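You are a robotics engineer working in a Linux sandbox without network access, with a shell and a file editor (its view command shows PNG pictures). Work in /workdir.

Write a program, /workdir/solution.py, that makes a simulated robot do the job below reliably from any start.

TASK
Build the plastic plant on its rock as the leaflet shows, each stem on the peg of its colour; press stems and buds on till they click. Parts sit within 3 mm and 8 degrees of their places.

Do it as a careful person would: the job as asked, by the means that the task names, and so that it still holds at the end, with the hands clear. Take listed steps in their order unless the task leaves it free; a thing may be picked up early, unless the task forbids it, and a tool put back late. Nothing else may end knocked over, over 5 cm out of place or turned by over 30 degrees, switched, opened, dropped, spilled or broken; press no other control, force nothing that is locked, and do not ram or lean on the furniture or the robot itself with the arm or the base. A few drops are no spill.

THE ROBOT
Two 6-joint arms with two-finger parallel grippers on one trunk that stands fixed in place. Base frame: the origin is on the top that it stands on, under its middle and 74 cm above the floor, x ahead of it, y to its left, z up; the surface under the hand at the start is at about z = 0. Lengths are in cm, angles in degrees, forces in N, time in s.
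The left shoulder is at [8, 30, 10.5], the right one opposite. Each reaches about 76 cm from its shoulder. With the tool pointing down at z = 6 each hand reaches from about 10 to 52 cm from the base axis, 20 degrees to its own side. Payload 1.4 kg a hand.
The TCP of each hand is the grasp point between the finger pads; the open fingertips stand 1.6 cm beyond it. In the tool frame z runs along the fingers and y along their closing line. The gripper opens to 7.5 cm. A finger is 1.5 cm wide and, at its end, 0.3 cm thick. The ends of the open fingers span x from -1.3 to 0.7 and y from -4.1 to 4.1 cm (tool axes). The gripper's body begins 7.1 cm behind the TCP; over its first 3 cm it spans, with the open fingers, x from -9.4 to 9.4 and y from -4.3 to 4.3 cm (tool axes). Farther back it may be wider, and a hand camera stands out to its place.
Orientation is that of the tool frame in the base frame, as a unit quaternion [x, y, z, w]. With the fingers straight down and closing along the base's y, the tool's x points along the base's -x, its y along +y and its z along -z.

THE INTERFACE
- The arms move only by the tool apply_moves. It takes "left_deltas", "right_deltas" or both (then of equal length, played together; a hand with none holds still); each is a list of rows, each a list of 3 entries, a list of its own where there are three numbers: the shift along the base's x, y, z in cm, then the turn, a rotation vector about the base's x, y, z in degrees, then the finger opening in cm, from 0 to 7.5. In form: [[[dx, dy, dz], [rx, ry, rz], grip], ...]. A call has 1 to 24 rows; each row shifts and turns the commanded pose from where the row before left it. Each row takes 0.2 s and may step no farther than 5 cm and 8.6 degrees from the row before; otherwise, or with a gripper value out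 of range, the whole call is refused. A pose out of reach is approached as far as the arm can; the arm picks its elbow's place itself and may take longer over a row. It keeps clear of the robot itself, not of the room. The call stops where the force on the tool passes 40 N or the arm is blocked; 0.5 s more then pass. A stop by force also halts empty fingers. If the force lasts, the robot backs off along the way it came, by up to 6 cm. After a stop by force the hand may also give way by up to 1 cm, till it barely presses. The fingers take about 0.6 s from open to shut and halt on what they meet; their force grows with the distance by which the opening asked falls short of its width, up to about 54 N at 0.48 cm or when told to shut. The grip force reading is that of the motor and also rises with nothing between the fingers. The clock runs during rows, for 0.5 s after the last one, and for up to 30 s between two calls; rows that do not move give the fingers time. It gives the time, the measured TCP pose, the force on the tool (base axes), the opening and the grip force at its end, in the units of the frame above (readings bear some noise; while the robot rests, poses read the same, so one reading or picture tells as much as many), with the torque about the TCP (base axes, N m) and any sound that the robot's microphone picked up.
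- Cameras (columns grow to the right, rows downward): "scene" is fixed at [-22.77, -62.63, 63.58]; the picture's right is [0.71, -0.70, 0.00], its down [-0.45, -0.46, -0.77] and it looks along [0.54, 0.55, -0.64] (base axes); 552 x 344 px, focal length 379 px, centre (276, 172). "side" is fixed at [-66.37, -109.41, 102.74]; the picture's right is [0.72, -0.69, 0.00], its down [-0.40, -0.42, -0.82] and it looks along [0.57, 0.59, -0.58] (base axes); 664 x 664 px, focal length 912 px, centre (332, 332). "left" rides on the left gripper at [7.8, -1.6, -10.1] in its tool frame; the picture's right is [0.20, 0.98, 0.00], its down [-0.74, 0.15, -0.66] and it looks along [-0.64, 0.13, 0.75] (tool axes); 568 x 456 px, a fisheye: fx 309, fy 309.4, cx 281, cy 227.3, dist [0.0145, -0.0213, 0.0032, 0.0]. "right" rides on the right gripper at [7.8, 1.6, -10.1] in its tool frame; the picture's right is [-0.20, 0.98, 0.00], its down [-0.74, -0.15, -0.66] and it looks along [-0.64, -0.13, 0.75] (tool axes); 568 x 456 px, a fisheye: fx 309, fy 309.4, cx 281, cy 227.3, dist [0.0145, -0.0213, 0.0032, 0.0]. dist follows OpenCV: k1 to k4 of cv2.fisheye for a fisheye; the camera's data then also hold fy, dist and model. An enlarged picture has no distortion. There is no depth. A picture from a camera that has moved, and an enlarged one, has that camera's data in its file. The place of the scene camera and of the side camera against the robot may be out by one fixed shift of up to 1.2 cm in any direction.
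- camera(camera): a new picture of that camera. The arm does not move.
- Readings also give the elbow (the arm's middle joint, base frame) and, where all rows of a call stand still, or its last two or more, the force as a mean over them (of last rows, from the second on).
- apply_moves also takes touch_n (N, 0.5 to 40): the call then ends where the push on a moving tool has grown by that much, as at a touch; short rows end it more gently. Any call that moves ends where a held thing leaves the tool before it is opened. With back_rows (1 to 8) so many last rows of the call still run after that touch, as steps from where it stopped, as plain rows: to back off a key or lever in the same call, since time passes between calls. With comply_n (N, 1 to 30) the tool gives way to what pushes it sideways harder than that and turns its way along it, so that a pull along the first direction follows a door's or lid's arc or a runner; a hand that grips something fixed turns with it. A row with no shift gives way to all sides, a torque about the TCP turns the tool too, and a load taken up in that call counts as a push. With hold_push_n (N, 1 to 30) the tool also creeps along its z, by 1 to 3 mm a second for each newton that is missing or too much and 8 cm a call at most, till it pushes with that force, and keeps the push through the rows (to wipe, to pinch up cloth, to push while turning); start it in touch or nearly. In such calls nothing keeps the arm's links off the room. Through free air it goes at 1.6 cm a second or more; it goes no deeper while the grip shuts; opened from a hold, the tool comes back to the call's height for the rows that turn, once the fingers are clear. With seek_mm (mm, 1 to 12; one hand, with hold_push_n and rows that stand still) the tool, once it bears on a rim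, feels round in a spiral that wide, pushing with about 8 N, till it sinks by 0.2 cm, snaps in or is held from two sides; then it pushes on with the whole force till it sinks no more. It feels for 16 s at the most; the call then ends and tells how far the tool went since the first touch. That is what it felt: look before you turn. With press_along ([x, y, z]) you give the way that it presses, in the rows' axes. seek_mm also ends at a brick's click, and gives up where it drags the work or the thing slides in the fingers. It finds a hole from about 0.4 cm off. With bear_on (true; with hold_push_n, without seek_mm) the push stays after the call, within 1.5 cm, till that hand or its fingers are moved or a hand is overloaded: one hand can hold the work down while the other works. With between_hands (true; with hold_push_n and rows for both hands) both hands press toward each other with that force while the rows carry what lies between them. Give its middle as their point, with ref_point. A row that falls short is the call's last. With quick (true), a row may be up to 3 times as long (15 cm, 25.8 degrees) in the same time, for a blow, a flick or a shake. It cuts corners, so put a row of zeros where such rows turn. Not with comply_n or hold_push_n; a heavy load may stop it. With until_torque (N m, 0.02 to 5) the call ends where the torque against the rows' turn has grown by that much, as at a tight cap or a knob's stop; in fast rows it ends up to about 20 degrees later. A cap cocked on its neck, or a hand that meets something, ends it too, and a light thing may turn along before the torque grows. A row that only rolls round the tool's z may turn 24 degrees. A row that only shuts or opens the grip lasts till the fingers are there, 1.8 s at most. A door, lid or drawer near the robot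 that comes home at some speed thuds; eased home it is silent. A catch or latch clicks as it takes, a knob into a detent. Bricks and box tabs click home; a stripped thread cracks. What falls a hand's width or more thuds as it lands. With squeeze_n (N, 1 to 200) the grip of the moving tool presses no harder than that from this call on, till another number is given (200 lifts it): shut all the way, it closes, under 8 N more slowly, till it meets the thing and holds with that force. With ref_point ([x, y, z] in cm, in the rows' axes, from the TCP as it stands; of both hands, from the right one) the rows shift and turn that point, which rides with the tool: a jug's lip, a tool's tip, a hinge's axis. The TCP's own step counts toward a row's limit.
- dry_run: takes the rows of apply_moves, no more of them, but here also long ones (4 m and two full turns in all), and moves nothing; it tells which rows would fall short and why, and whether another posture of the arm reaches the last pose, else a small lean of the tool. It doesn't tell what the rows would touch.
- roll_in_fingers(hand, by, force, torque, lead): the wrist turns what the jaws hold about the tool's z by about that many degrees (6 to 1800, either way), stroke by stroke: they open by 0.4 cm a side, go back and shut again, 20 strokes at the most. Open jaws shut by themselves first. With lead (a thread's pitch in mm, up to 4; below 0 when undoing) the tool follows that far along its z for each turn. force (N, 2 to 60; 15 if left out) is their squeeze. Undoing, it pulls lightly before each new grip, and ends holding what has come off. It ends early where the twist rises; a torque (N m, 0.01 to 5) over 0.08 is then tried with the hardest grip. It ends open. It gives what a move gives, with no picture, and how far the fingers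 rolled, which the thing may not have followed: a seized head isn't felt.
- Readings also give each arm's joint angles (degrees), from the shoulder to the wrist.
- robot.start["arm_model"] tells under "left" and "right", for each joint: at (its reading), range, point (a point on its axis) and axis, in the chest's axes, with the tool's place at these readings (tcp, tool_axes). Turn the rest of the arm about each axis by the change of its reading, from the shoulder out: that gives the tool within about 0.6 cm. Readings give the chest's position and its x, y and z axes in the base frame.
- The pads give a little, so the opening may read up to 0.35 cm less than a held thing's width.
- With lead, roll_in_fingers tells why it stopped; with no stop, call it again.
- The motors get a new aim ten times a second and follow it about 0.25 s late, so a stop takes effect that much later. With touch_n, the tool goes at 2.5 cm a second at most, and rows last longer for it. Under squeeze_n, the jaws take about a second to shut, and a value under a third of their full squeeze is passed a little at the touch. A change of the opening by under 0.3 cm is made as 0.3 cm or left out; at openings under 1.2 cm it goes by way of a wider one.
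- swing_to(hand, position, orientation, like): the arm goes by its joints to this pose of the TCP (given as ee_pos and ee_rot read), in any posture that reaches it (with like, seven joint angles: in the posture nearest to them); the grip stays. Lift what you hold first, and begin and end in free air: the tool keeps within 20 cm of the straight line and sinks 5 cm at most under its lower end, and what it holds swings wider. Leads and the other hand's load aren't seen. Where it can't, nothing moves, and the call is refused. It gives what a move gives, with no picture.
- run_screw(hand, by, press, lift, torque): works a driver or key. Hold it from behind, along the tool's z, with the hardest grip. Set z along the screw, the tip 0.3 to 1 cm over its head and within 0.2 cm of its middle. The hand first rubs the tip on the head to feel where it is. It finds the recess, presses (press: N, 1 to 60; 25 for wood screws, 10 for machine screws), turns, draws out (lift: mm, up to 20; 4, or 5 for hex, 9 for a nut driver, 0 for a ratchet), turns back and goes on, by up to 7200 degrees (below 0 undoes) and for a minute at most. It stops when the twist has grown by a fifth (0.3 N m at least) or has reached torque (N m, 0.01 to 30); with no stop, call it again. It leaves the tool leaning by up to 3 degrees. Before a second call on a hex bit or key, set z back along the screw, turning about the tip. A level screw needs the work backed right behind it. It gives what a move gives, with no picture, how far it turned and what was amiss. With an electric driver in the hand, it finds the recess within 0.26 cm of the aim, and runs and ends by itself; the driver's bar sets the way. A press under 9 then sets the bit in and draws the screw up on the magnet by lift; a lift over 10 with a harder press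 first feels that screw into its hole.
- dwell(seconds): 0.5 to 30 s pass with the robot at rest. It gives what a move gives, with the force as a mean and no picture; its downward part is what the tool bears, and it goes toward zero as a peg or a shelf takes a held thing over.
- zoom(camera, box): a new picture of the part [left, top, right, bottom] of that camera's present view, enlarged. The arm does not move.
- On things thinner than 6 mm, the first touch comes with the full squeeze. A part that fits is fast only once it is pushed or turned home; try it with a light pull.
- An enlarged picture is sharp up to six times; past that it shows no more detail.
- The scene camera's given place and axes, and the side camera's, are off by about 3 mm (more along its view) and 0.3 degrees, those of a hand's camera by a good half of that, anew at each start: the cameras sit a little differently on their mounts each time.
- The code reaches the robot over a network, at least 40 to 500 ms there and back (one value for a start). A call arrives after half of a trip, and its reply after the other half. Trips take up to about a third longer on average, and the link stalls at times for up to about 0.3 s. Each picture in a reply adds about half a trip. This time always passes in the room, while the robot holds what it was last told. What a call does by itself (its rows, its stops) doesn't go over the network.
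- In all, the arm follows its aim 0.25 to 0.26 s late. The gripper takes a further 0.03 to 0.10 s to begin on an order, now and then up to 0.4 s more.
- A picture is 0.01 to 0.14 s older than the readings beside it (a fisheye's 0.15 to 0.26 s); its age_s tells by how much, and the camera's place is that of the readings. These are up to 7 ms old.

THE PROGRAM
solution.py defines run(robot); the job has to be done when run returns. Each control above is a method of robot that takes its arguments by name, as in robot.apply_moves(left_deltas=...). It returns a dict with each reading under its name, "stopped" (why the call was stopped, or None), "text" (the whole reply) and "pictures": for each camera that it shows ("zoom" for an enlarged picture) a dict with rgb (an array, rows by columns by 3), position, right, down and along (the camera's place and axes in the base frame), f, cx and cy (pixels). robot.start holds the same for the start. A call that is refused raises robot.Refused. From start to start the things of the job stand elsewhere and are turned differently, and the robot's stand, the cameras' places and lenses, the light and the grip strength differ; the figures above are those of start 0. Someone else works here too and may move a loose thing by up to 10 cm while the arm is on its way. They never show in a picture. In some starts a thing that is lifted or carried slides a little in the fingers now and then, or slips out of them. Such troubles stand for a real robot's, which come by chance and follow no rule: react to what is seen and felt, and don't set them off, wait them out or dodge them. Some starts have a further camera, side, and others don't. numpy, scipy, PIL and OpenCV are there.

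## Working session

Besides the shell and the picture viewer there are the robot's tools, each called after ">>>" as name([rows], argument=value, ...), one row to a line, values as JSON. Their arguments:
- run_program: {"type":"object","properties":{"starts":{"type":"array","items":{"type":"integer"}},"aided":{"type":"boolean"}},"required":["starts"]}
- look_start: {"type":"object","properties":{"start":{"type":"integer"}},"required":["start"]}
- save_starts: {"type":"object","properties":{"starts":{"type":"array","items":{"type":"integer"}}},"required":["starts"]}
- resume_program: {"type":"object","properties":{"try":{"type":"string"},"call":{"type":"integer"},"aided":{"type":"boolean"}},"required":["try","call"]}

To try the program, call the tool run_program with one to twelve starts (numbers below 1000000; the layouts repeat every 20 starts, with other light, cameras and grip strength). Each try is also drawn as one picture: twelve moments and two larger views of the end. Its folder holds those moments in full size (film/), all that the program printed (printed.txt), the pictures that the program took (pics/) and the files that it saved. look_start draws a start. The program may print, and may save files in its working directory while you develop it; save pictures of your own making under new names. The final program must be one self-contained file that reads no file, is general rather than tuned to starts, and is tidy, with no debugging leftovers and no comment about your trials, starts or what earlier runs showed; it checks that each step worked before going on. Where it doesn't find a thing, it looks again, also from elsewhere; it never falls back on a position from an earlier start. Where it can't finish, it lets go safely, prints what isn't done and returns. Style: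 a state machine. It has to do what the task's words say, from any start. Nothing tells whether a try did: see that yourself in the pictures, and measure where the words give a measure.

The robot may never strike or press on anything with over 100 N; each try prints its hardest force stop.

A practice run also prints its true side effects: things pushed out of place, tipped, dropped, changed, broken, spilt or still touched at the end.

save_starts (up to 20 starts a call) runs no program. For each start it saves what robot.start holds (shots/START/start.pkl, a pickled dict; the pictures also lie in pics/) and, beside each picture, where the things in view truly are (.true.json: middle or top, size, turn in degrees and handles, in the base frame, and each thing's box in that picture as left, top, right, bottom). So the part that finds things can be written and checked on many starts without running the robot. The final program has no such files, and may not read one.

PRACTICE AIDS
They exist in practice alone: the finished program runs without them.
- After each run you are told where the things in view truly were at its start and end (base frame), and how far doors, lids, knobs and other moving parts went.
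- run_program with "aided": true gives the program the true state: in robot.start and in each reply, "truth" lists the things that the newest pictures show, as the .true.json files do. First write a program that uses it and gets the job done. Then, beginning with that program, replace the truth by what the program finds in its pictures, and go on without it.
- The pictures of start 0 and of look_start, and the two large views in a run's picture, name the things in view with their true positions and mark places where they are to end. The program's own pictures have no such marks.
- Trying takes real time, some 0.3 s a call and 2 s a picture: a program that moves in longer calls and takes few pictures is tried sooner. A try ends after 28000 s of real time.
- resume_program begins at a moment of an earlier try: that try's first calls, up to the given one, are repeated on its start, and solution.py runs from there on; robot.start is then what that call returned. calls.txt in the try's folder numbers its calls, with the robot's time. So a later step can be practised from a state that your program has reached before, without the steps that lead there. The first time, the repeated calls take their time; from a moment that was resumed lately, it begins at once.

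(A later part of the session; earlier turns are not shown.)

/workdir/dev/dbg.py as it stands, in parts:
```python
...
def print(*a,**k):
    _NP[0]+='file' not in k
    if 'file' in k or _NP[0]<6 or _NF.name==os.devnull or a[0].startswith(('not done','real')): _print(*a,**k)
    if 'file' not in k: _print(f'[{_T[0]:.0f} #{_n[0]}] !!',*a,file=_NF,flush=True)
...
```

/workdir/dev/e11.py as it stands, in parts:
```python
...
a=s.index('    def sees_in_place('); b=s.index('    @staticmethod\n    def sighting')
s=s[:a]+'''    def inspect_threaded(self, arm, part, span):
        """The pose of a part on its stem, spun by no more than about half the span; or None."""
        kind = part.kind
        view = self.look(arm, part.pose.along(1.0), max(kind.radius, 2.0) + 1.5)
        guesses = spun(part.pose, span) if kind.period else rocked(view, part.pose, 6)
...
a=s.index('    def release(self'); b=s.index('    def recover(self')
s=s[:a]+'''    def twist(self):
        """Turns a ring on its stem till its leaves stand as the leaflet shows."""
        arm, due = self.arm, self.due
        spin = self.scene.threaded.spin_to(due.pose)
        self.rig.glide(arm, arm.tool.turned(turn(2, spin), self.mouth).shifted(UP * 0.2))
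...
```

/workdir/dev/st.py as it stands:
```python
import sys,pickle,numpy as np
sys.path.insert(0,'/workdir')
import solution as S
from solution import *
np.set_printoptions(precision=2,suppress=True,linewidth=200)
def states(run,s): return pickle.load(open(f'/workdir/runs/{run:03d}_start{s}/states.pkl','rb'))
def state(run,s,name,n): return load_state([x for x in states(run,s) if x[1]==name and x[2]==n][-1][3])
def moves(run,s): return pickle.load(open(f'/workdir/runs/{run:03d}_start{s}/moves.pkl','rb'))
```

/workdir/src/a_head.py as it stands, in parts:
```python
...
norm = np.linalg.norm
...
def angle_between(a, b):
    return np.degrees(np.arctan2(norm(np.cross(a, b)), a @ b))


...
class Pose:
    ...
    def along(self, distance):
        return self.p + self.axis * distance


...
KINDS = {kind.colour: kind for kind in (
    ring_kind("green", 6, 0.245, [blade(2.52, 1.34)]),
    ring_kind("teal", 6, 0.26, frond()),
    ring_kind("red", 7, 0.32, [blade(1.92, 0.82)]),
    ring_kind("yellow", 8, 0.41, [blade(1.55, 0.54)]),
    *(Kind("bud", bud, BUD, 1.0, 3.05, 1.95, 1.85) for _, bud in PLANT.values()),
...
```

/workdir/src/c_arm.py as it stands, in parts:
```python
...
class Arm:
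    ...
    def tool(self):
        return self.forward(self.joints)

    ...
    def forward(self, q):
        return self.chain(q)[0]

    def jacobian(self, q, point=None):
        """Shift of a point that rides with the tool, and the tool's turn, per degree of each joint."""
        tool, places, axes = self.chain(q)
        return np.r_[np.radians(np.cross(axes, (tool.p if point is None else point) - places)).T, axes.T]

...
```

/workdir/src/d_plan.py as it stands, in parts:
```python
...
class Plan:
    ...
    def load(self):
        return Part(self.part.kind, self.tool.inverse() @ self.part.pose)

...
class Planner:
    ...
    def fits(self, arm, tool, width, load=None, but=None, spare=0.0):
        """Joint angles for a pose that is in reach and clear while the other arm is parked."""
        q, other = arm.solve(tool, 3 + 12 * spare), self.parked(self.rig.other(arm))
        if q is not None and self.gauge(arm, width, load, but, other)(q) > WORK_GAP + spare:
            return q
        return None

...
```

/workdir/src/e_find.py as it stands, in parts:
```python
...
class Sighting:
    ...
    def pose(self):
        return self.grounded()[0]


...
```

View /workdir/tmp/m.png

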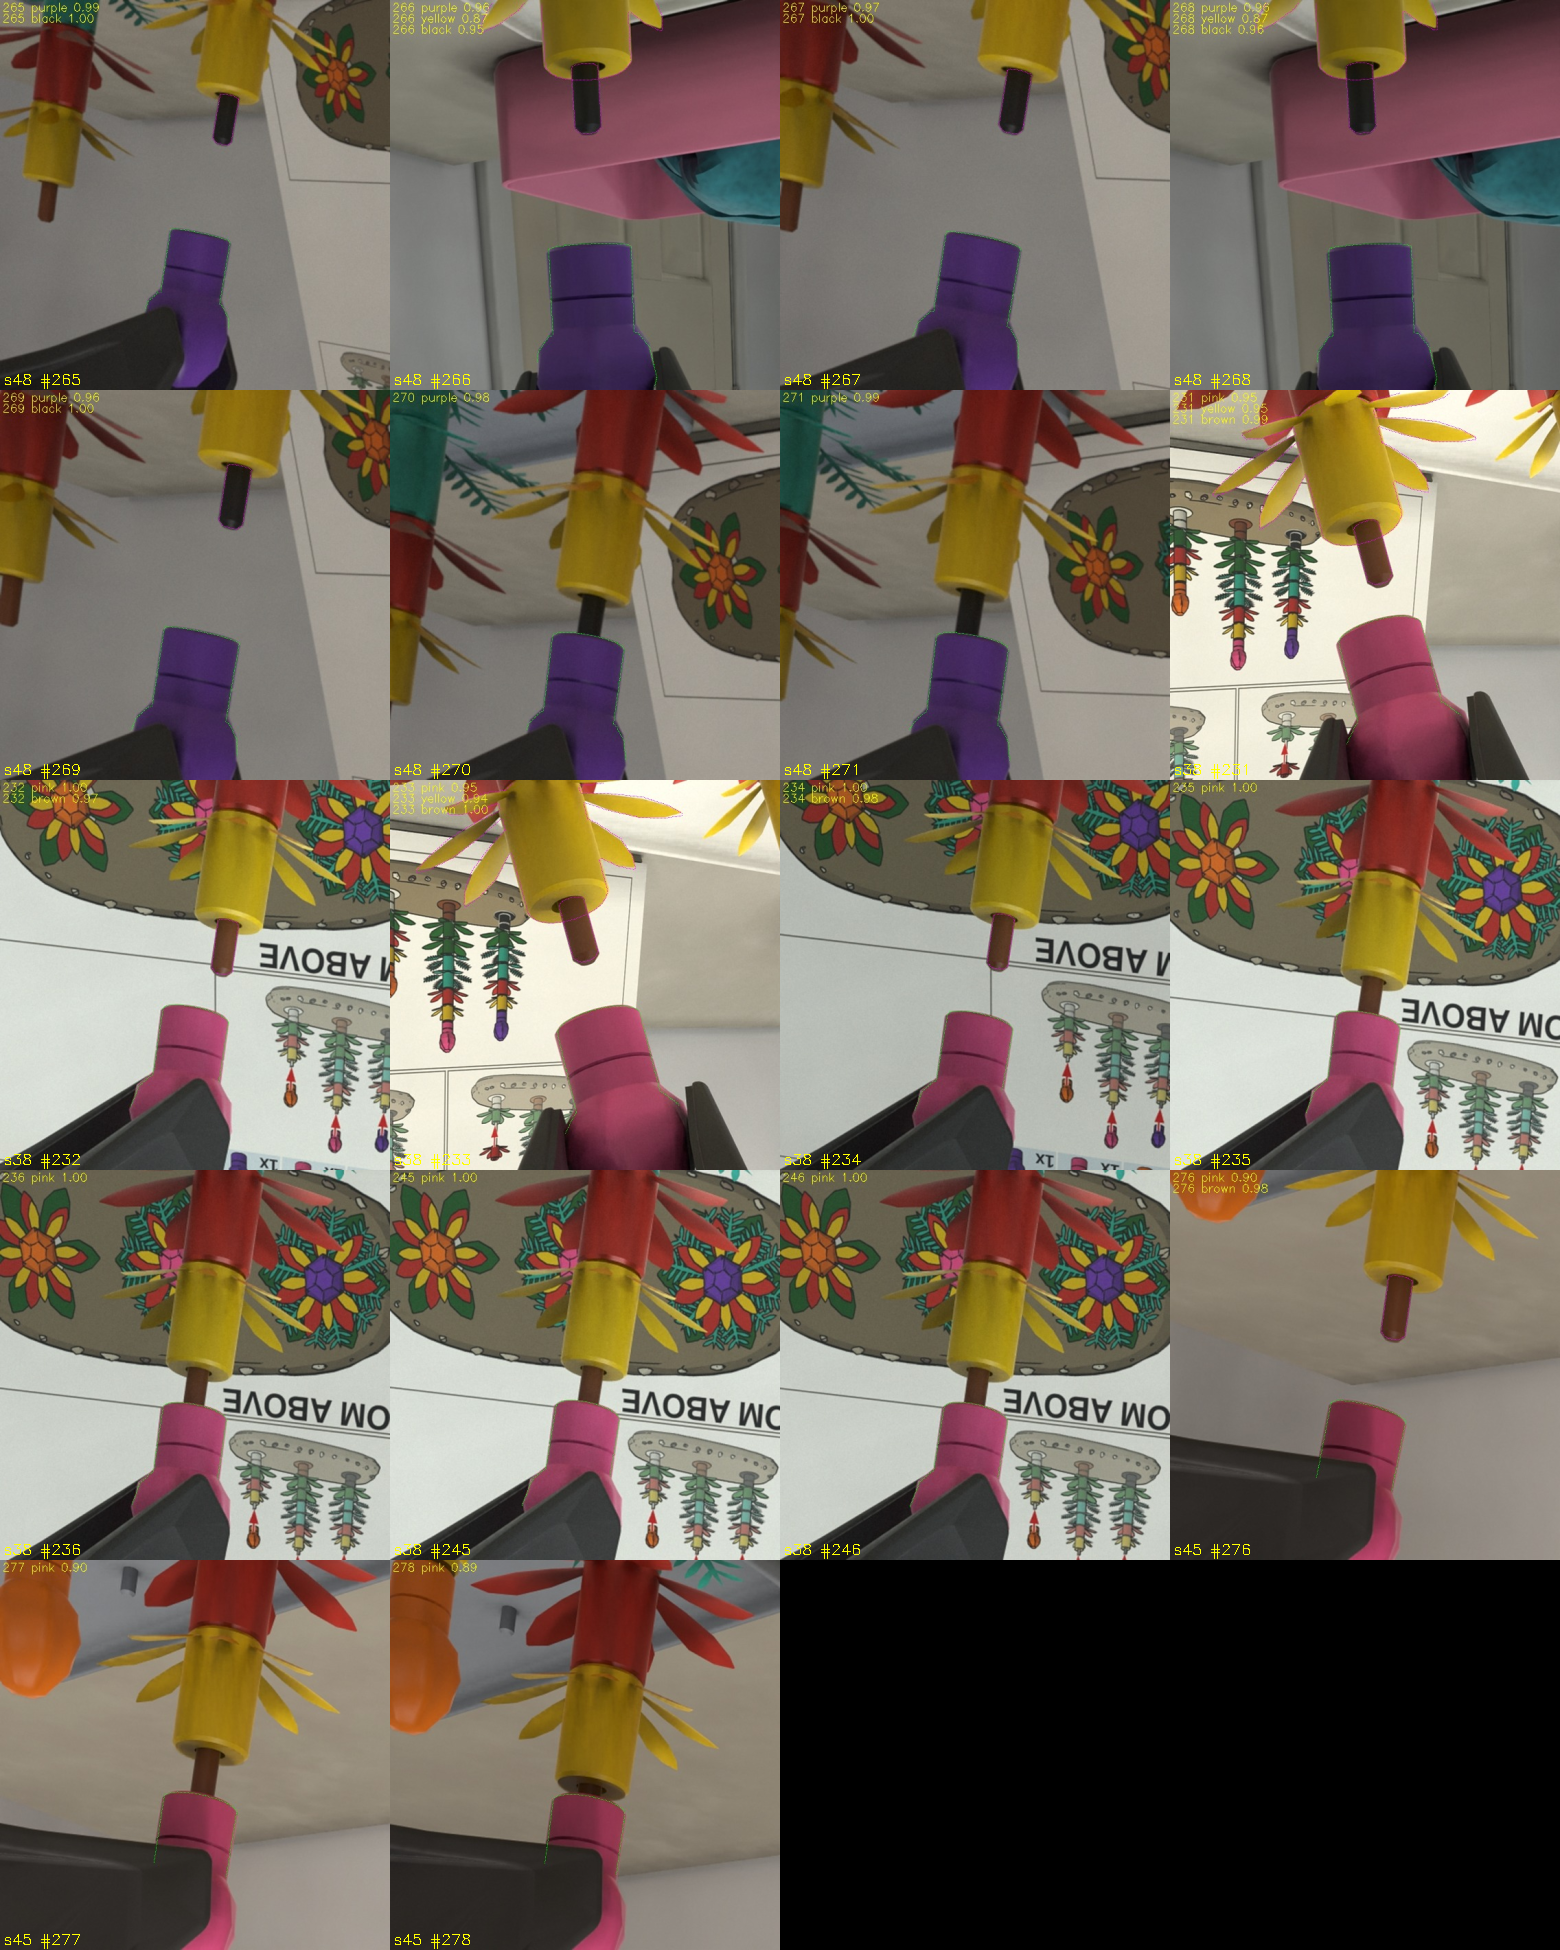

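```bash
cd /workdir; sed -n '/#231\] APPROACH/,/#246\] CHOOSE/p' runs/031_start45/log.txt | cut -c1-150 | grep -v -e GRASP -e CARRY -e "\] ALIGN" ; echo; sed -n '/#44\] insert/,/#47\] CHOOSE/p' runs/031_start38/log.txt | cut -c1-150;  sed -n '/#220\] APPROACH/,/#222\] CHOOSE/p' runs/031_start38/log.txt | cut -c1-150; echo;  sed -n '/#224\] APPROACH/,/#237\] APPROACH/p' runs/031_start37/log.txt | cut -c1-330
```

```text
[1635 #231] APPROACH white orange right [ 40.01 -43.02   0.4 ] pitch 22 
[1659 #233] load 0.87 [-0.17  0.07  0.03] turn 2 1.85
[1680 #236] align 0 [-0.43  0.22 -1.8 ] [0.2 4.6 0. ] miss 0.54 gap 1.74
[1688 #238] align 1 [-0.05  0.09 -0.48] [-1.9  0.3  0.1] miss 0.10 gap 0.48
[1692 #240] align 2 [-0.    0.02 -0.5 ] [-2.7  1.3  0.1] miss 0.02 gap 0.50
[1692 #240] INSERT
[1696 #241] insert 0.6 0.56 [-1.1 -0.3 -0.9]
[1696 #241] PRESS
[1699 #241] press 5 [-0.01 -0.04 -0.05] [0.27 0.42 3.59] 1.85
[1700 #241] press 8 [-0.02 -0.04 -0.17] [0.22 0.25 7.55] 1.85
[1702 #241] press 11 [-0.02 -0.03 -0.31] [ 1.56  0.81 13.41] 1.85
[1706 #241] press 14 [-0.03  0.02 -0.34] [ 0.65 -0.42 17.67] 1.85
[1709 #241] press 17 [-0.01 -0.07 -0.37] [-1.92 -0.92 18.06] 1.85
[1712 #241] press 20 [-0.05 -0.11 -0.47] [ 0.54 -0.45 21.73] 1.85
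[1715 #241] RELEASE
[1732 #242] check 0.96 [-0.91 -0.31  0.8 ] spin 0
[1732 #242] CONFIRM
[1732 #242] !! no click
[1732 #242] APPROACH white orange right [ 32.97 -15.57   9.13] pitch 22 
[1737 #243] check 0.96 [-0.65  0.14  0.51] spin 0
[1746 #243] PRESS
[1748 #243] press 5 [-0.01 -0.09 -0.03] [ 0.63 -0.13  4.65] 1.75
[1749 #243] press 8 [-0.01 -0.12 -0.12] [1.9  0.71 9.67] 1.75
[1751 #243] press 11 [-0.04 -0.1  -0.15] [ 1.38  0.66 12.79] 1.75
[1754 #243] press 14 [-0.08 -0.09 -0.23] [-0.52 -0.77 15.33] 1.75
[1758 #243] press 17 [-0.08 -0.13 -0.27] [-1.4  -0.62 18.81] 1.75
[1761 #243] press 20 [-0.16 -0.22 -0.58] [-0.37 -0.84 20.4 ] 1.75
[1764 #243] press 23 [-0.26 -0.37 -0.8 ] [ 0.08 -0.05 24.5 ] 1.75
[1767 #243] press 26 [-0.32 -0.32 -0.85] [-1.3  -1.07 28.01] 1.74
[1770 #243] RELEASE
[1778 #244] check 0.89 [-0.87 -0.32  0.82] spin 0
[1778 #244] CONFIRM
[1778 #244] !! no click
[1778 #244] APPROACH white orange right [ 32.97 -15.57   9.13] pitch 22 
[1783 #245] check 0.91 [-0.52  0.16  0.54] spin 0
[1792 #245] PRESS
[1794 #245] press 5 [-0.02 -0.08 -0.07] [0.2  0.35 3.81] 1.85
[1795 #245] press 8 [-0.04 -0.01 -0.16] [1.93 0.68 9.66] 1.85
[1797 #245]    >> None ['heard: snap']
[1797 #245] press 11 [-0.04 -0.03 -0.26] [ 1.69  0.69 13.12] 1.85
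[1800 #245] RELEASE
[1807 #246] check 0.90 [-0.87 -0.32  0.77] spin 0
[1807 #246] CONFIRM
[1807 #246] CHOOSE

[128 #44] insert 0.6 0.66 [-1.5 -1.2 -1.4]
[128 #44] PRESS
[130 #44] press 5 [-0.06  0.01 -0.29] [0.1  0.34 6.21] 0.32
[131 #44] press 8 [-0.09  0.02 -0.34] [ 1.04  0.98 11.48] 0.32
[132 #44] press 11 [-0.15  0.03 -0.41] [ 0.64  0.79 15.2 ] 0.32
[135 #44] press 14 [-0.14 -0.01 -0.45] [-0.34 -0.45 17.46] 0.32
[138 #44] press 17 [-0.14 -0.05 -0.5 ] [-0.65 -0.12 20.58] 0.32
[141 #44] press 20 [-0.24 -0.12 -0.62] [-1.25 -0.05 23.6 ] 0.32
[143 #44] RELEASE
[158 #45] check 1.00 [-0.04  0.11 -0.12] spin 0
[158 #45] CONFIRM
[158 #45] !! no click
[158 #45] APPROACH white white right [33.13 -5.15  1.93] pitch 22 
[163 #46] check 1.00 [-0.22 -0.07 -0.  ] spin 0
[163 #46] GRASP
[170 #46] PRESS
[172 #46] press 5 [-0.07 -0.02 -0.12] [1.01 0.84 7.39] 0.32
[173 #46] press 8 [-0.08 -0.03 -0.17] [ 0.37  0.65 10.57] 0.32
[174 #46] press 11 [-0.1  -0.04 -0.23] [ 0.88  0.92 15.35] 0.32
[177 #46]    >> None ['heard: snap']
[177 #46] press 14 [-0.11 -0.13 -0.37] [-0.28 -0.56 16.83] 0.32
[179 #46] RELEASE
[187 #47] check 1.00 [-0.17 -0.05  0.  ] spin 0
[187 #47] CONFIRM
[187 #47] CHOOSE
[1337 #220] APPROACH black purple left [33.03  8.85 12.73] pitch 22 
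[1350 #221] check 0.88 [-0.05  0.09  0.25] spin 0
[1350 #221] GRASP
[1358 #221] PRESS
[1359 #221] press 5 [-0.05  0.03 -0.15] [ 1.76 -1.47  5.35] 1.85
[1360 #221] press 8 [-0.1   0.05 -0.31] [ 1.64 -1.72  8.96] 1.85
[1362 #221] press 11 [-0.08  0.06 -0.35] [ 1.51 -1.36 13.3 ] 1.85
[1365 #221] press 14 [-0.12  0.01 -0.4 ] [ 0.22  0.08 15.19] 1.85
[1368 #221] press 17 [-0.16  0.04 -0.45] [-0.2   0.67 17.89] 1.85
[1371 #221] press 20 [-0.28  0.14 -0.67] [-0.01 -0.36 21.2 ] 1.85
[1374 #221] press 23 [-0.35  0.16 -1.  ] [ 0.26  0.33 23.18] 1.85
[1377 #221] press 26 [-0.34  0.15 -1.1 ] [-0.75  0.45 26.76] 1.85
[1379 #221] RELEASE
[1380 #221]    >> None ['heard: snap']
[1386 #222] check 0.91 [-0.58  0.54  0.6 ] spin 0
[1386 #222] CONFIRM
[1386 #222] CHOOSE

[1404 #224] APPROACH black purple right [ 38.87 -21.2    1.15] pitch -80 spot
[1414 #225] GRASP
[1425 #226] load 0.61 [ 0.24 -0.91  0.5 ] turn 42 1.9
[1425 #226] SET_DOWN
[1441 #226]    >> None ["right hand out of reach, approached as far as the arm can: row 1 (row 1: the arm can't take that pose from this posture; short by 0.0 cm and 3.0 degrees)"]
[1441 #226] astray right [ 0.08 -2.37 -0.84 -0.56 -0.25 -0.06]
[1441 #226] !! set_down: the right arm fell short of its aim
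[1441 #226] RECOVER
[1446 #226] SURVEY
[1467 #230] CHOOSE
[1467 #230] call 825
[1467 #230] APPROACH black purple right [ 39.39 -13.97   1.02] pitch -80 spot
[1477 #231] GRASP
[1487 #232] load 0.94 [-0.05 -0.03 -0.15] turn 3 1.82
[1487 #232] SET_DOWN
[1501 #232] CHOOSE
[1501 #232] call 842
[1501 #232] APPROACH black purple right [ 34.81 -15.07   1.29] pitch 78 
[1511 #233] GRASP
[1511 #233] !! grasp: the pose is out of reach
[1511 #233] RECOVER
[1511 #233] SURVEY
[1536 #237] CHOOSE
[1536 #237] call 860
[1536 #237] APPROACH black purple right [ 36.32 -15.44   1.01] pitch 42 
```

```bash
cd /workdir/dev; cat > b1.py <<'E'
from st import *
import glob
# lying-bud fits: tilt, height of the bulb's middle, and what the next load fit says
for run in (28,31):
  for d in sorted(glob.glob(f'/workdir/runs/{run:03d}_*')):
    F=pickle.load(open(d+'/fits.pkl','rb')); out=[]
    for f in F:
        if f['colour'] in('purple','pink','orange') and f['reach'] in (2.5,1.8) and f['q']>.6:
            p=Pose(*f['pose']); cam=Pose(*f['cam'])
            if p.p[2]<5 and p.tilt>30: out.append('%s#%d t%.0f z%.2f v%.0f'%(f['colour'][:2],f['n'],p.tilt,p.along(1.95)[2],angle_between(p.axis,cam.p-p.p)))
    print(d[-8:],' | '.join(out))
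E
python3 b1.py
```

```text
_start21 or#144 t99 z3.06 v141
_start22 pu#21 t78 z2.25 v73 | pi#116 t97 z3.06 v140 | pu#117 t78 z2.33 v73 | pu#294 t100 z1.95 v120 | pu#295 t104 z1.81 v116 | pu#297 t87 z1.97 v90
_start23 pi#20 t108 z1.22 v116 | pi#238 t103 z1.43 v106 | pu#239 t79 z2.64 v52 | pu#240 t80 z1.98 v81 | pi#251 t83 z1.89 v79 | pi#252 t86 z2.01 v87
_start25 pi#30 t83 z1.91 v106 | pi#194 t79 z2.20 v96 | pi#215 t79 z2.13 v96 | pi#238 t79 z2.23 v97 | pi#259 t79 z2.13 v96 | pi#283 t79 z2.15 v96 | pi#304 t79 z2.16 v96
_start26 pi#13 t79 z1.29 v129 | pu#14 t86 z0.65 v132 | pu#273 t82 z1.27 v97 | pu#275 t82 z2.27 v77
_start27 or#14 t103 z2.95 v101 | pi#24 t81 z3.23 v80 | or#43 t104 z3.21 v142 | pi#213 t100 z2.52 v105 | or#220 t104 z3.13 v142 | pi#271 t83 z1.75 v99 | pi#272 t83 z1.83 v85
_start28 pu#21 t84 z2.88 v48 | pi#225 t104 z3.23 v126 | pu#226 t80 z2.98 v46 | pi#229 t101 z2.90 v121 | pu#230 t80 z2.91 v46 | pi#233 t101 z2.96 v121 | pu#234 t83 z2.37 v51 | pi#237 t100 z2.89 v121 | pu#238 t80 z2.92 v47 | pi#241 t104 z3.25 v126 | pu#242 t80 z2.96 v46 | pi#245 t100 z2.91 v121 | pu#246 t83 z2.44 v51 | pi#249 t101 z2.98 v121 | pi#250 t84 z1.21 v83 | pi#251 t103 z1.16 v103 | pi#252 t106 z1.06 v100
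_start29 pi#20 t82 z1.52 v106 | pi#156 t82 z1.77 v109 | pi#300 t101 z1.88 v119 | pi#301 t79 z1.80 v89 | pi#302 t81 z1.95 v93
_start34 pi#21 t83 z1.19 v126 | pi#122 t82 z1.62 v126 | pi#247 t85 z1.76 v100
_start36 pu#21 t82 z2.53 v65 | pu#222 t80 z2.24 v77
_start37 pi#19 t96 z3.62 v141 | pu#20 t84 z3.09 v115 | pu#225 t79 z1.77 v57 | pi#229 t96 z3.19 v140 | pu#230 t81 z2.82 v50 | pu#231 t79 z1.81 v63 | pu#233 t85 z2.34 v91 | pi#236 t96 z3.25 v140 | pu#237 t78 z2.67 v45 | pu#238 t75 z2.40 v69
_start38 pi#21 t105 z2.91 v116 | pu#22 t81 z2.72 v111 | pu#212 t84 z1.84 v100 | pi#223 t84 z2.16 v94 | pi#224 t83 z2.38 v79
_start39 pi#19 t110 z1.46 v106 | pu#20 t100 z2.00 v108 | pi#184 t105 z1.91 v107 | pu#185 t104 z3.16 v119 | pu#234 t81 z1.84 v100 | pu#235 t82 z1.87 v101 | pi#248 t81 z1.94 v77 | pi#249 t78 z1.70 v68
_start42 pu#24 t78 z2.41 v73 | pu#247 t85 z1.93 v104
_start45 pi#33 t83 z1.80 v106 | pi#258 t85 z2.03 v109
_start48 pu#22 t85 z2.82 v48 | pu#107 t81 z2.84 v46 | pu#241 t81 z1.53 v41 | pu#243 t104 z1.95 v103 | pu#244 t82 z2.00 v75 | pu#245 t81 z1.90 v71 | pi#248 t97 z3.05 v140 | pu#249 t79 z2.80 v52 | pu#250 t82 z1.80 v40 | pu#252 t103 z2.09 v119 | pu#253 t83 z2.12 v78 | pu#254 t81 z1.99 v71 | pu#258 t77 z2.86 v59 | pu#259 t82 z1.59 v44 | pu#261 t82 z1.71 v76
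```

```bash
cd /workdir/dev; cat > b2.py <<'E'
from st import *
import glob
# scale of the bud's model against the yellow ring under it, from pictures that show both
R=[]
for run in (28,31):
  for d in sorted(glob.glob(f'/workdir/runs/{run:03d}_*')):
    F=pickle.load(open(d+'/fits.pkl','rb')); by={}
    for f in F: by.setdefault(f['n'],[]).append(f)
    out=[]
    for n,fs in by.items():
        b=[f for f in fs if f['colour'] in('purple','pink','orange') and f['hidden'] is not None]; y=[f for f in fs if f['colour']=='yellow']
        if b and y and b[0]['q']>.8 and y[0]['q']>.7:
            cam=Pose(*b[0]['cam']); B=Pose(*b[0]['pose']); Y=Pose(*y[0]['pose'])
            hb=norm((B.p-cam.p)[:2]); hy=norm((Y.along(2.7)-cam.p)[:2]); dist=norm(B.p-cam.p)
            R.append((hy/hb,dist,hb)); out.append('%.3f@%.0f'%(hy/hb,dist))
    print(d[-8:],*out)
R=np.array(R); print(np.median(R[R[:,1]>20,0]),np.median(R[R[:,1]<20,0]))
# standing buds and rings seen from the stand-off: height error over camera height
for run in (28,31):
  for d in sorted(glob.glob(f'/workdir/runs/{run:03d}_*')):
    F=pickle.load(open(d+'/fits.pkl','rb')); o={}
    for f in F:
        if f['reach']==2.5 and f['q']>.7 and len(f['guesses'])>5 and f['hidden'] is None:
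            p=Pose(*f['pose']); cam=Pose(*f['cam'])
            if p.p[2]<3 and p.tilt<12 and f['colour'] in KINDS and KINDS[f['colour']].form!='stem': o.setdefault(f['colour'][:2]+('R' if cam.p[1]<0 else 'L'),[]).append(p.p[2]-.4)
    print(d[-8:],{k:round(float(np.median(v)),2) for k,v in o.items()})
E
python3 b2.py
```

```text
_start21 1.020@15 1.065@14 1.060@14 1.023@15 1.033@15 1.030@15 1.031@15
_start22 0.988@15 0.989@15 1.060@14 0.978@15 1.051@14 0.989@15 1.057@14 0.984@15 0.972@15 0.983@15 0.994@13 1.031@14 1.026@13 0.995@15
_start23 0.972@15 1.052@14 1.042@14 1.022@13 1.048@13 1.064@14 1.065@13 1.067@13 1.056@13
_start25 0.992@14 1.042@14 1.046@14 1.017@15 1.041@15 1.050@15
_start26 1.034@15 1.037@14 1.035@14 1.036@14 1.012@14 1.034@13 1.036@13 1.029@13
_start27 0.987@15 1.059@14 1.057@14 1.005@15 1.026@15 1.031@15 0.987@13 1.045@13 1.055@13 1.045@13
_start28 0.998@15 1.058@14 1.057@14 1.053@14 1.009@13 1.021@14 1.053@14 1.046@14 1.048@14
_start29 1.020@15 1.044@14 1.044@15 1.023@15
_start34 1.055@14 1.049@14 1.045@14 0.999@15 1.047@14 1.031@13 1.047@13
_start36 1.020@15 1.049@14 1.046@14 1.025@14 1.044@13 1.026@15 1.049@14 1.057@14
_start37 0.975@15 1.052@14 1.054@14 1.008@14 1.047@13 0.995@15 1.037@14
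_start38 0.977@14 1.045@14 1.054@14 1.003@14 1.053@14 1.058@14 1.047@14 1.030@14 1.056@14 1.052@14 1.044@14 1.032@14 1.055@14 1.056@14 1.047@14
_start39 0.975@15 1.058@14 1.051@12 1.050@12 1.009@14 1.058@14 1.063@14
_start42 1.002@13 0.989@15 1.008@15
_start45 0.990@14 1.051@14 1.051@14 1.016@15 1.045@14 1.058@14 1.073@12 1.074@12 1.064@12 1.072@12 1.065@12 1.050@12 1.040@12
_start48 1.057@14 1.026@13 1.029@13 1.030@13 1.009@15 1.006@15 0.995@15 0.997@15
nan 1.041588036933863
_start21 {'grL': 0.34, 'teL': -0.06, 'reR': -0.36, 'yeR': -0.03, 'orR': 0.87, 'puR': 0.42, 'piR': 0.43}
_start22 {'grL': -0.2, 'teL': -0.16, 'reR': -0.05, 'yeR': -0.03, 'orR': 0.33, 'piR': 0.01}
_start23 {'grL': -0.03, 'teL': -0.06, 'reR': -0.07, 'yeR': -0.11, 'orR': 0.19}
_start25 {'grL': 0.14, 'teL': 0.04, 'reR': -0.4, 'yeR': -0.02, 'orR': 0.53, 'puR': 0.53}
_start26 {'grL': -0.18, 'teL': 0.08, 'reL': 0.23, 'reR': 0.31, 'yeL': 0.22, 'yeR': 0.54, 'orR': 0.89, 'piL': 0.71}
_start27 {'grL': -0.17, 'teL': 0.23, 'reR': 0.22, 'yeR': 0.14, 'orR': 0.31, 'puR': 0.52}
_start28 {'grL': -0.08, 'teL': 0.07, 'reR': 0.18, 'yeR': 0.12, 'orR': 0.19}
_start29 {'grL': -0.1, 'teL': 0.16, 'reR': -0.03, 'yeR': -0.06, 'orR': 0.22, 'puR': 0.27}
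_start34 {'grL': -0.2, 'teL': -0.12, 'reR': -0.14, 'yeR': -0.28, 'orR': 0.25, 'puR': 0.82}
_start36 {'grL': -0.15, 'teL': -0.04, 'reR': -0.05, 'yeR': -0.14, 'orR': 0.35, 'piR': 0.24}
_start37 {'grL': -0.19, 'teL': 0.0, 'reR': 0.17, 'yeR': 0.02, 'orR': 0.27, 'piR': -0.01}
_start38 {'grL': -0.21, 'teL': 0.04, 'reR': -0.03, 'yeR': -0.15, 'orR': 0.2}
_start39 {'grL': -0.15, 'teL': 0.08, 'reR': -0.01, 'yeR': -0.04, 'orR': 0.3}
_start42 {'grL': -0.2, 'teL': -0.07, 'reR': -0.06, 'yeR': -0.09, 'orR': 0.18, 'piR': 0.19}
_start45 {'grL': 0.17, 'teL': 0.07, 'reR': -0.11, 'yeR': -0.06, 'orR': 0.49, 'puR': 0.5}
_start48 {'grL': -0.21, 'teL': 0.08, 'reR': 0.15, 'yeR': 0.09, 'orR': 0.22, 'piR': 0.1}
numpy/_core/fromnumeric.py:3860: RuntimeWarning: Mean of empty slice.
  return _methods._mean(a, axis=axis, dtype=dtype,
numpy/_core/_methods.py:144: RuntimeWarning: invalid value encountered in scalar divide
  ret = ret.dtype.type(ret / rcount)
```

```bash
cd /workdir/dev; cat > b3.py <<'E'
from st import *
for s,n in((48,245),(48,254),(48,261),(37,238),(39,249),(38,224),(36,222)):
    j=state(31,s,'grasp',n); a=j.arm; pl=j.plan
    print(s,n,'part',pl.part.pose.along(1.95),'tilt %.0f'%pl.part.pose.tilt,'tool',pl.tool.p,'z',pl.tool.axis,'palm',(pl.tool@[-9.4,0,-6.5]))
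    for m in moves(31,s):
        if m['n']==n and m['side']==a.side:
            t=a.forward(m['m']+a.offsets); print('    ',t.p-pl.tool.p,'aim-m',m['aim']-m['m'],m['force'],m['width'])
E
python3 b3.py
```

```text
48 245 part [ 32.15 -24.44   1.9 ] tilt 81 tool [ 31.77 -25.13   3.03] z [ 0.3   0.55 -0.77] palm [ 26.29 -35.13   2.13]
     [-0.12  0.01  2.12] aim-m [ 0.14  0.17 -0.46  0.23  0.15 -0.23] [-2.   0.5  0. ] 3.12
     [-0.22  0.08  0.03] aim-m [ 0.07  0.4  -0.35 -0.31  0.15 -0.05] [-1.   0.5  3.9] 3.12
     [-0.13  0.14  0.16] aim-m [ 0.07  0.35 -0.25 -0.19  0.61  0.08] [-0.4  -0.18  1.25] 0.0
     [-0.13  0.07  0.15] aim-m [ 0.23  0.38 -0.3  -0.16  0.58  0.13] [-0.82  0.66  0.57] 3.19
     [-0.19  0.14  3.57] aim-m [-0.15 -0.12 -0.07 -0.1  -0.05 -0.27] [ 1.2  0.  -1.6] 3.19
     [-5.66 -4.87 18.85] aim-m [ 0.07 -0.22 -0.16  0.27  0.11  0.16] [ 0.7 -0.1 -2.2] 3.19
48 254 part [ 32.03 -24.75   1.99] tilt 81 tool [ 31.66 -25.45   3.13] z [ 0.29  0.56 -0.77] palm [ 26.4  -35.55   2.18]
     [-0.12 -0.04  2.11] aim-m [ 0.33 -0.11 -0.29  0.08  0.24  0.3 ] [-0.9  1.3  0.1] 3.12
     [-0.14  0.03  0.02] aim-m [ 0.19  0.04 -0.15 -0.26  0.27  0.29] [ 0.7 -0.7  0.4] 3.12
     [-0.12  0.06  0.08] aim-m [ 0.23  0.06 -0.19 -0.18  0.57  0.24] [ 0.28 -0.87 -0.05] 0.0
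     [-0.12  0.1   0.08] aim-m [ 0.08  0.08 -0.12 -0.28  0.45  0.2 ] [ 0.06 -0.47 -0.18] 3.19
     [-0.1   0.1   3.59] aim-m [ 0.06 -0.22  0.13 -0.14  0.15  0.04] [ 0.5 -0.8  0.5] 3.19
     [-5.59 -4.6  18.88] aim-m [ 0.24 -0.52  0.37 -0.22  0.2   0.32] [ 1.4 -2.2  0.4] 3.19
48 261 part [ 33.44 -15.02   1.71] tilt 82 tool [ 33.34 -15.52   2.97] z [ 0.08  0.4  -0.91] palm [ 31.23 -26.55   5.08]
     [0.22 0.05 1.94] aim-m [-0.06 -0.27 -0.19 -0.38 -0.08  0.2 ] [ 1.  -0.7 -0.9] 3.17
     [ 0.3  -0.04  1.96] aim-m [ 0.18 -0.31 -0.16 -0.67  0.02  0.26] [-0.4  1.1 -0.1] 3.17
     [-0.47 -0.07 -0.96] aim-m [ 0.    0.15 -0.51 -0.15  0.    0.18] [-1.3 -1.4 -0.7] 3.17
     [-0.43 -0.1  -0.96] aim-m [ 0.08  0.07 -0.42 -0.2   0.02  0.27] [-1.72 -0.02  0.05] 1.9
     [-0.54 -0.12  1.98] aim-m [-0.04 -0.24  0.24 -0.6  -0.11 -0.06] [ 1.5  0.1 -0.6] 1.9
37 238 part [ 33.77 -15.08   2.4 ] tilt 75 tool [ 33.12 -14.85   3.52] z [ 0.51 -0.19 -0.84] palm [ 22.37 -11.     3.86]
     [0.22 0.29 2.02] aim-m [-0.02 -0.31 -0.08 -0.14  0.   -0.18] [ 0.7  0.6 -1.2] 3.12
     [-0.23 -0.28 -0.98] aim-m [ 0.04 -0.23 -0.1  -0.14  0.14 -0.13] [ 0.4  0.4 -1.2] 3.12
     [-0.23 -0.28 -0.97] aim-m [ 0.04 -0.21 -0.09 -0.16  0.14 -0.13] [0.26 0.61 0.1 ] 1.85
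     [-0.26 -0.41  1.85] aim-m [ 0.14 -0.15 -0.27  0.22  0.04  0.1 ] [-0.8 -0.3 -1.6] 1.85
39 249 part [ 41.44 -26.16   1.7 ] tilt 78 tool [ 41.07 -26.79   2.87] z [ 0.29  0.51 -0.81] palm [ 35.39 -36.7    2.62]
     [ 0.24 -0.09  2.03] aim-m [ 0.09 -0.07 -0.41  0.02  0.19 -0.06] [ 0.  -0.1 -0.5] 3.19
     [-0.34  0.04 -0.72] aim-m [ 0.12  0.3  -0.34 -0.06  0.07 -0.08] [-1.7  0.7  0.7] 3.21
     [-0.34  0.04 -0.71] aim-m [ 0.18  0.25 -0.34 -0.05  0.23 -0.02] [-1.27  0.19  0.4 ] 1.82
     [-0.43  0.05  2.11] aim-m [ 0.   -0.25 -0.04 -0.13 -0.09 -0.01] [ 1.4 -1.1 -0.4] 1.82
38 224 part [ 39.85 -28.71   2.38] tilt 83 tool [ 40.04 -28.05   3.56] z [-0.15 -0.52 -0.84] palm [ 43.12 -17.05   3.93]
     [0.38 0.15 2.04] aim-m [-0.04 -0.18 -0.19  0.25 -0.1  -0.12] [ 0.  -0.2 -0.9] 3.18
     [-0.26 -0.13 -1.11] aim-m [ 0.04 -0.67 -0.18  0.22 -0.08 -0.19] [-0.1  0.  -0.6] 3.18
     [-0.26 -0.14 -1.09] aim-m [ 0.05 -0.64 -0.17  0.19 -0.08 -0.18] [ 0.59  0.31 -0.29] 1.85
     [-0.26 -0.13  1.78] aim-m [-0.   -0.21  0.01  0.06  0.05  0.05] [-0.8 -0.2 -0.3] 1.85
36 222 part [ 41.24 -22.04   2.24] tilt 80 tool [ 41.11 -21.42   3.44] z [ 0.1  -0.49 -0.87] palm [ 38.6  -10.31   4.42]
     [0.29 0.29 2.15] aim-m [-0.16 -0.03 -0.12  0.09 -0.01 -0.02] [-0.2  2.1  0.3] 3.1
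     [-0.25 -0.01 -0.92] aim-m [-0.21 -0.15 -0.11 -0.01  0.02  0.1 ] [ 2.8  1.6 -0.9] 3.1
     [-0.26 -0.03 -0.91] aim-m [-0.2  -0.1  -0.17  0.01  0.02  0.12] [ 0.68  0.66 -0.13] 1.91
     [-0.39 -0.08  2.03] aim-m [-0.05 -0.26  0.08 -0.46 -0.07 -0.13] [1.3 0.6 0. ] 1.91
```

```bash
cd /workdir/dev; cat > b3.py <<'E'
from st import *
for s,ns in((48,(267,269,270,271)),(38,(232,234,235,236,244,245,255,256)),(45,(274,276,277)),(34,(255,257,258,259))):
    j=state(31,s,'carry',[x[2] for x in states(31,s) if x[1]=='carry' and x[2]<ns[0]][-1]); a=j.arm; pt=a.load.pose.p
    print(s)
    for m in moves(31,s):
        if m['n'] in ns and m['side']==a.side:
            P=lambda q:a.forward(q+a.offsets)@pt
            print('  ',m['n'],'moved',P(m['m'])-P(m['m0']),'aimed',P(m['aim'])-P(m['m0']),'dq',m['m']-m['m0'],m['force'],'J',a.jacobian(m['m']+a.offsets,P(m['m']))[:3,[1,3]].T.ravel())
E
python3 b3.py
```

```text
48
   267 moved [-0.1   0.06 -0.  ] aimed [0.1  0.25 0.4 ] dq [ 0.1   0.02 -0.05  0.08 -0.12 -0.02] [0.9 0.  1. ] J [ 0.05  0.07 -0.79 -0.2  -0.26 -0.33]
   269 moved [ 0.08  0.2  -2.  ] aimed [ 0.33  0.35 -1.89] dq [-0.03  2.46  0.27 -0.47 -0.19  0.15] [-0.7  0.6  1.3] J [ 0.03  0.04 -0.79 -0.2  -0.27 -0.32]
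   270 moved [0.11 0.12 0.04] aimed [ 0.26  0.17 -0.32] dq [-0.07  0.15 -0.03 -0.41 -0.17 -0.09] [-1.2 -2.  -0.5] J [ 0.03  0.04 -0.79 -0.2  -0.27 -0.32]
   271 moved [-0.03 -0.01  0.9 ] aimed [ 0.08 -0.04  1.27] dq [ 0.08 -1.04 -0.15  0.09  0.13 -0.04] [-0.2 -0.4  0.5] J [ 0.04  0.05 -0.79 -0.2  -0.27 -0.32]
   271 moved [ 0.01 -0.08  2.7 ] aimed [ 0. -0.  3.] dq [-0.06 -0.36 -6.03  6.75  0.02 -0.06] [-0.6 -0.4  0. ] J [ 0.07  0.09 -0.79 -0.2  -0.27 -0.32]
   271 moved [  0.66 -21.8  -12.43] aimed [  1.29 -21.79 -11.85] dq [-44.06  -4.51  27.98  27.8  -11.13 126.47] [-0.7 -0.4 -2.2] J [-0.1  -0.02 -0.49 -0.37 -0.06 -0.09]
   271 moved [ 0.95  0.   -0.98] aimed [ 1.04  0.07 -0.81] dq [-0.25  0.02  3.64 -7.98  0.06 -0.16] [-0.9  0.9  0. ] J [-0.12 -0.02 -0.5  -0.36 -0.06 -0.12]
   271 moved [-0.53 -0.05 -1.95] aimed [-0.4  -0.01 -1.72] dq [ 0.08  3.87  0.06 -0.16  0.05 -0.06] [-0.7 -1.  -0.2] J [-0.15 -0.02 -0.49 -0.37 -0.06 -0.1 ]
   271 moved [0.01 0.   0.01] aimed [0.12 0.04 0.22] dq [-0.    0.01 -0.04  0.03 -0.   -0.  ] [-0.39  0.46 -0.14] J [-0.15 -0.02 -0.49 -0.37 -0.06 -0.1 ]
   271 moved [-0.06  0.03  3.36] aimed [-0.   0.   3.5] dq [ 0.1  -3.74 -4.94  9.04  0.01  0.19] [ 1.1  0.5 -0.3] J [-0.09 -0.01 -0.49 -0.37 -0.06 -0.1 ]
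   271 moved [  4.83 -13.05  -1.33] aimed [  4.83 -13.05  -1.25] dq [  -1.69    7.59  -16.69   -5.59   22.47 -111.66] [-0.1 -0.2  0.1] J [-0.12 -0.01 -0.54 -0.46 -0.06 -0.06]
38
   232 moved [-0.03  0.18  0.09] aimed [-0.06  0.37  0.49] dq [-0.01  0.06 -0.09 -0.21 -0.47  0.  ] [-0.3 -0.7 -1.1] J [ 0.07  0.07 -0.68 -0.26 -0.28 -0.26]
   232 moved [-0.12  0.06  0.  ] aimed [-0.05  0.2   0.39] dq [ 0.13 -0.   -0.03  0.09 -0.08  0.05] [ 1.5 -0.5 -1.9] J [ 0.07  0.07 -0.68 -0.26 -0.28 -0.26]
   232 moved [ 0.09 -0.07 -0.01] aimed [0.15 0.09 0.4 ] dq [-0.03  0.02 -0.02  0.02  0.28  0.01] [ 0.   1.  -0.7] J [ 0.07  0.07 -0.68 -0.26 -0.28 -0.26]
   232 moved [-0.01  0.02  0.02] aimed [0.08 0.17 0.42] dq [ 0.07 -0.07  0.09 -0.14  0.14  0.13] [2.  1.7 1.6] J [ 0.07  0.07 -0.68 -0.26 -0.28 -0.26]
   232 moved [0.07 0.03 0.06] aimed [0.12 0.18 0.43] dq [-0.1   0.01 -0.04 -0.15 -0.15 -0.08] [1.  1.6 0.7] J [ 0.07  0.08 -0.69 -0.26 -0.28 -0.26]
   232 moved [ 0.05 -0.04 -0.  ] aimed [0.01 0.17 0.38] dq [-0.05  0.05 -0.1   0.11  0.12  0.06] [ 1.2 -0.2  0. ] J [ 0.07  0.08 -0.69 -0.26 -0.28 -0.26]
   234 moved [ 0.1   0.21 -1.19] aimed [ 0.13  0.39 -1.39] dq [ 0.03  1.74  0.08 -0.24 -0.16 -0.08] [-1.2 -1.1  0.6] J [ 0.06  0.06 -0.69 -0.27 -0.29 -0.25]
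   235 moved [ 0.08  0.12 -0.02] aimed [ 0.06  0.22 -0.64] dq [ 0.01  0.14  0.01 -0.33 -0.07 -0.  ] [-1.9 -2.2  1.4] J [ 0.06  0.06 -0.69 -0.27 -0.28 -0.25]
   236 moved [-0.08 -0.09  0.89] aimed [-0.16 -0.05  1.11] dq [-0.   -1.25 -0.08  0.11 -0.01 -0.01] [0.2 0.3 1. ] J [ 0.07  0.07 -0.69 -0.26 -0.28 -0.26]
   244 moved [ 0.11  0.23 -1.37] aimed [ 0.23  0.37 -1.53] dq [ 0.13  2.03  0.04 -0.19  0.07  0.06] [-0.5 -0.8 -0.6] J [ 0.06  0.06 -0.69 -0.26 -0.28 -0.26]
   245 moved [ 0.05  0.12 -0.02] aimed [ 0.16  0.17 -0.62] dq [ 0.01  0.22 -0.13 -0.16 -0.15 -0.08] [-3.4 -2.9 -0.1] J [ 0.06  0.06 -0.69 -0.26 -0.28 -0.26]
   255 moved [-0.12 -0.1  -0.22] aimed [-1.37 -1.68 -3.07] dq [0.08 0.01 0.25 0.15 0.13 0.06] [0.9  0.84 5.19] J [ 0.05  0.05 -0.69 -0.27 -0.29 -0.24]
   255 moved [ 0.08  0.04 -0.14] aimed [-2.15 -2.67 -4.58] dq [-0.06 -0.04  0.49 -0.68 -0.04 -0.03] [ 1.05  1.61 10.29] J [ 0.05  0.05 -0.69 -0.27 -0.29 -0.24]
   255 moved [0.08 0.1  0.19] aimed [0. 0. 0.] dq [-0.06 -0.05 -0.17 -0.17 -0.14  0.03] [-0.6 -0.1  1.1] J [ 0.05  0.05 -0.69 -0.27 -0.29 -0.24]
   255 moved [-0.03  0.03 -0.  ] aimed [0. 0. 0.] dq [ 0.07  0.02 -0.03  0.03  0.01 -0.05] [-0.5 -0.5 -0.7] J [ 0.05  0.05 -0.69 -0.27 -0.29 -0.24]
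   255 moved [ 0.05 -0.04  0.01] aimed [ 0.03 -0.03  0.  ] dq [-0.1  -0.01 -0.01 -0.   -0.04  0.02] [ 0.29  0.14 -0.1 ] J [ 0.05  0.05 -0.69 -0.27 -0.29 -0.24]
   255 moved [-0.12 -0.15  3.29] aimed [ 0.  -0.   3.5] dq [ 0.02  0.61 -8.4   8.24  0.11  0.05] [-0.3 -1.2 -1.3] J [ 0.09  0.1  -0.69 -0.27 -0.29 -0.24]
   255 moved [ -9.59 -11.26   1.41] aimed [ -9.45 -11.22   1.56] dq [  2.6    0.23 -13.01  43.08   4.62  -3.23] [-0.2  0.2 -0.2] J [ 0.1   0.12 -0.43 -0.3  -0.36 -0.01]
   256 moved [  2.28 -20.49  -0.15] aimed [  2.32 -20.34  -0.04] dq [-49.54 -30.24  25.27 -10.67   0.92   0.36] [ 0.5 -0.4 -0.4] J [ 0.15  0.   -0.31 -0.45 -0.   -0.13]
45
   274 moved [ 0.23  0.05 -0.13] aimed [ 0.19 -0.02  0.01] dq [-0.04  0.9   0.09 -1.06  0.29 -0.02] [-1.1 -0.7 -0.8] J [ 0.07  0.06 -0.55 -0.11 -0.1  -0.42]
   274 moved [-0.09 -0.05 -0.31] aimed [-0.07 -0.06  0.1 ] dq [-0.12  0.01 -0.06  0.84 -0.31 -0.01] [-0.5  0.9  0.7] J [ 0.06  0.06 -0.55 -0.11 -0.1  -0.41]
   274 moved [-0.04  0.07  0.15] aimed [0.02 0.   0.42] dq [ 0.16 -0.16  0.07 -0.3   0.09  0.1 ] [ 1.4  0.7 -1.7] J [ 0.07  0.06 -0.55 -0.11 -0.1  -0.42]
   274 moved [ 0.11 -0.16  0.05] aimed [ 0.09 -0.11  0.27] dq [-0.15 -0.08 -0.1   0.19  0.36  0.01] [ 0.5  1.2 -0.5] J [ 0.07  0.06 -0.55 -0.11 -0.1  -0.42]
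   274 moved [-0.13  0.15 -0.02] aimed [-0.09  0.14  0.22] dq [-0.02 -0.05  0.05 -0.   -0.76 -0.12] [ 0.2 -0.3  0. ] J [ 0.07  0.06 -0.55 -0.11 -0.1  -0.42]
   274 moved [ 0.06 -0.1   0.21] aimed [ 0.05 -0.02  0.23] dq [-0.   -0.29  0.04 -0.2   0.41  0.08] [0.2 2.1 0.3] J [ 0.07  0.06 -0.55 -0.11 -0.1  -0.42]
   276 moved [ 0.08  0.18 -1.27] aimed [ 0.15  0.24 -1.53] dq [ 0.09  2.24 -0.06  0.19 -0.14 -0.15] [-1.  -0.2 -0.1] J [ 0.05  0.05 -0.56 -0.12 -0.11 -0.41]
   277 moved [ 0.1   0.06 -0.55] aimed [ 0.11  0.1  -0.74] dq [ 0.13  1.2  -0.01 -0.28  0.35  0.01] [-1.3 -1.4 -0.2] J [ 0.05  0.04 -0.56 -0.12 -0.12 -0.41]
34
   255 moved [-0.09 -0.22  1.13] aimed [-0.09 -0.16  1.58] dq [ 0.45 -1.31 -3.86  7.23  0.8  -1.46] [ 1.   0.3 -1.7] J [ 0.08  0.1  -0.7  -0.12 -0.14 -0.41]
   255 moved [-0.   -0.01 -0.01] aimed [0.07 0.16 0.71] dq [ 0.01 -0.01  0.06 -0.08  0.08  0.08] [1.  0.7 0.8] J [ 0.08  0.1  -0.7  -0.12 -0.14 -0.41]
   255 moved [0.02 0.05 0.1 ] aimed [0.1  0.19 0.8 ] dq [ 0.08  0.03 -0.02 -0.24  0.11 -0.08] [1.  0.2 0.4] J [ 0.08  0.1  -0.7  -0.12 -0.14 -0.41]
   255 moved [ 0.11  0.18 -1.11] aimed [ 0.23  0.34 -0.66] dq [-0.02  1.64 -0.12  0.14 -0.16 -0.03] [-0.1 -1.1 -0.4] J [ 0.07  0.09 -0.71 -0.13 -0.15 -0.41]
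   257 moved [ 0.12  0.24 -1.34] aimed [ 0.28  0.34 -1.22] dq [ 0.12  2.06  0.01 -0.31  0.09 -0.02] [ 1.2 -0.4  1.1] J [ 0.06  0.07 -0.71 -0.13 -0.16 -0.4 ]
   258 moved [0.15 0.07 0.01] aimed [ 0.19  0.14 -0.35] dq [-0.07  0.34 -0.08 -0.46  0.06  0.  ] [-1.2 -1.1  0.9] J [ 0.06  0.07 -0.71 -0.13 -0.16 -0.4 ]
   259 moved [-0.08 -0.07  0.84] aimed [-0.08 -0.08  1.08] dq [ 0.04 -1.16 -0.04  0.04  0.03 -0.02] [-0.4  0.6 -1. ] J [ 0.07  0.08 -0.71 -0.13 -0.15 -0.41]
```

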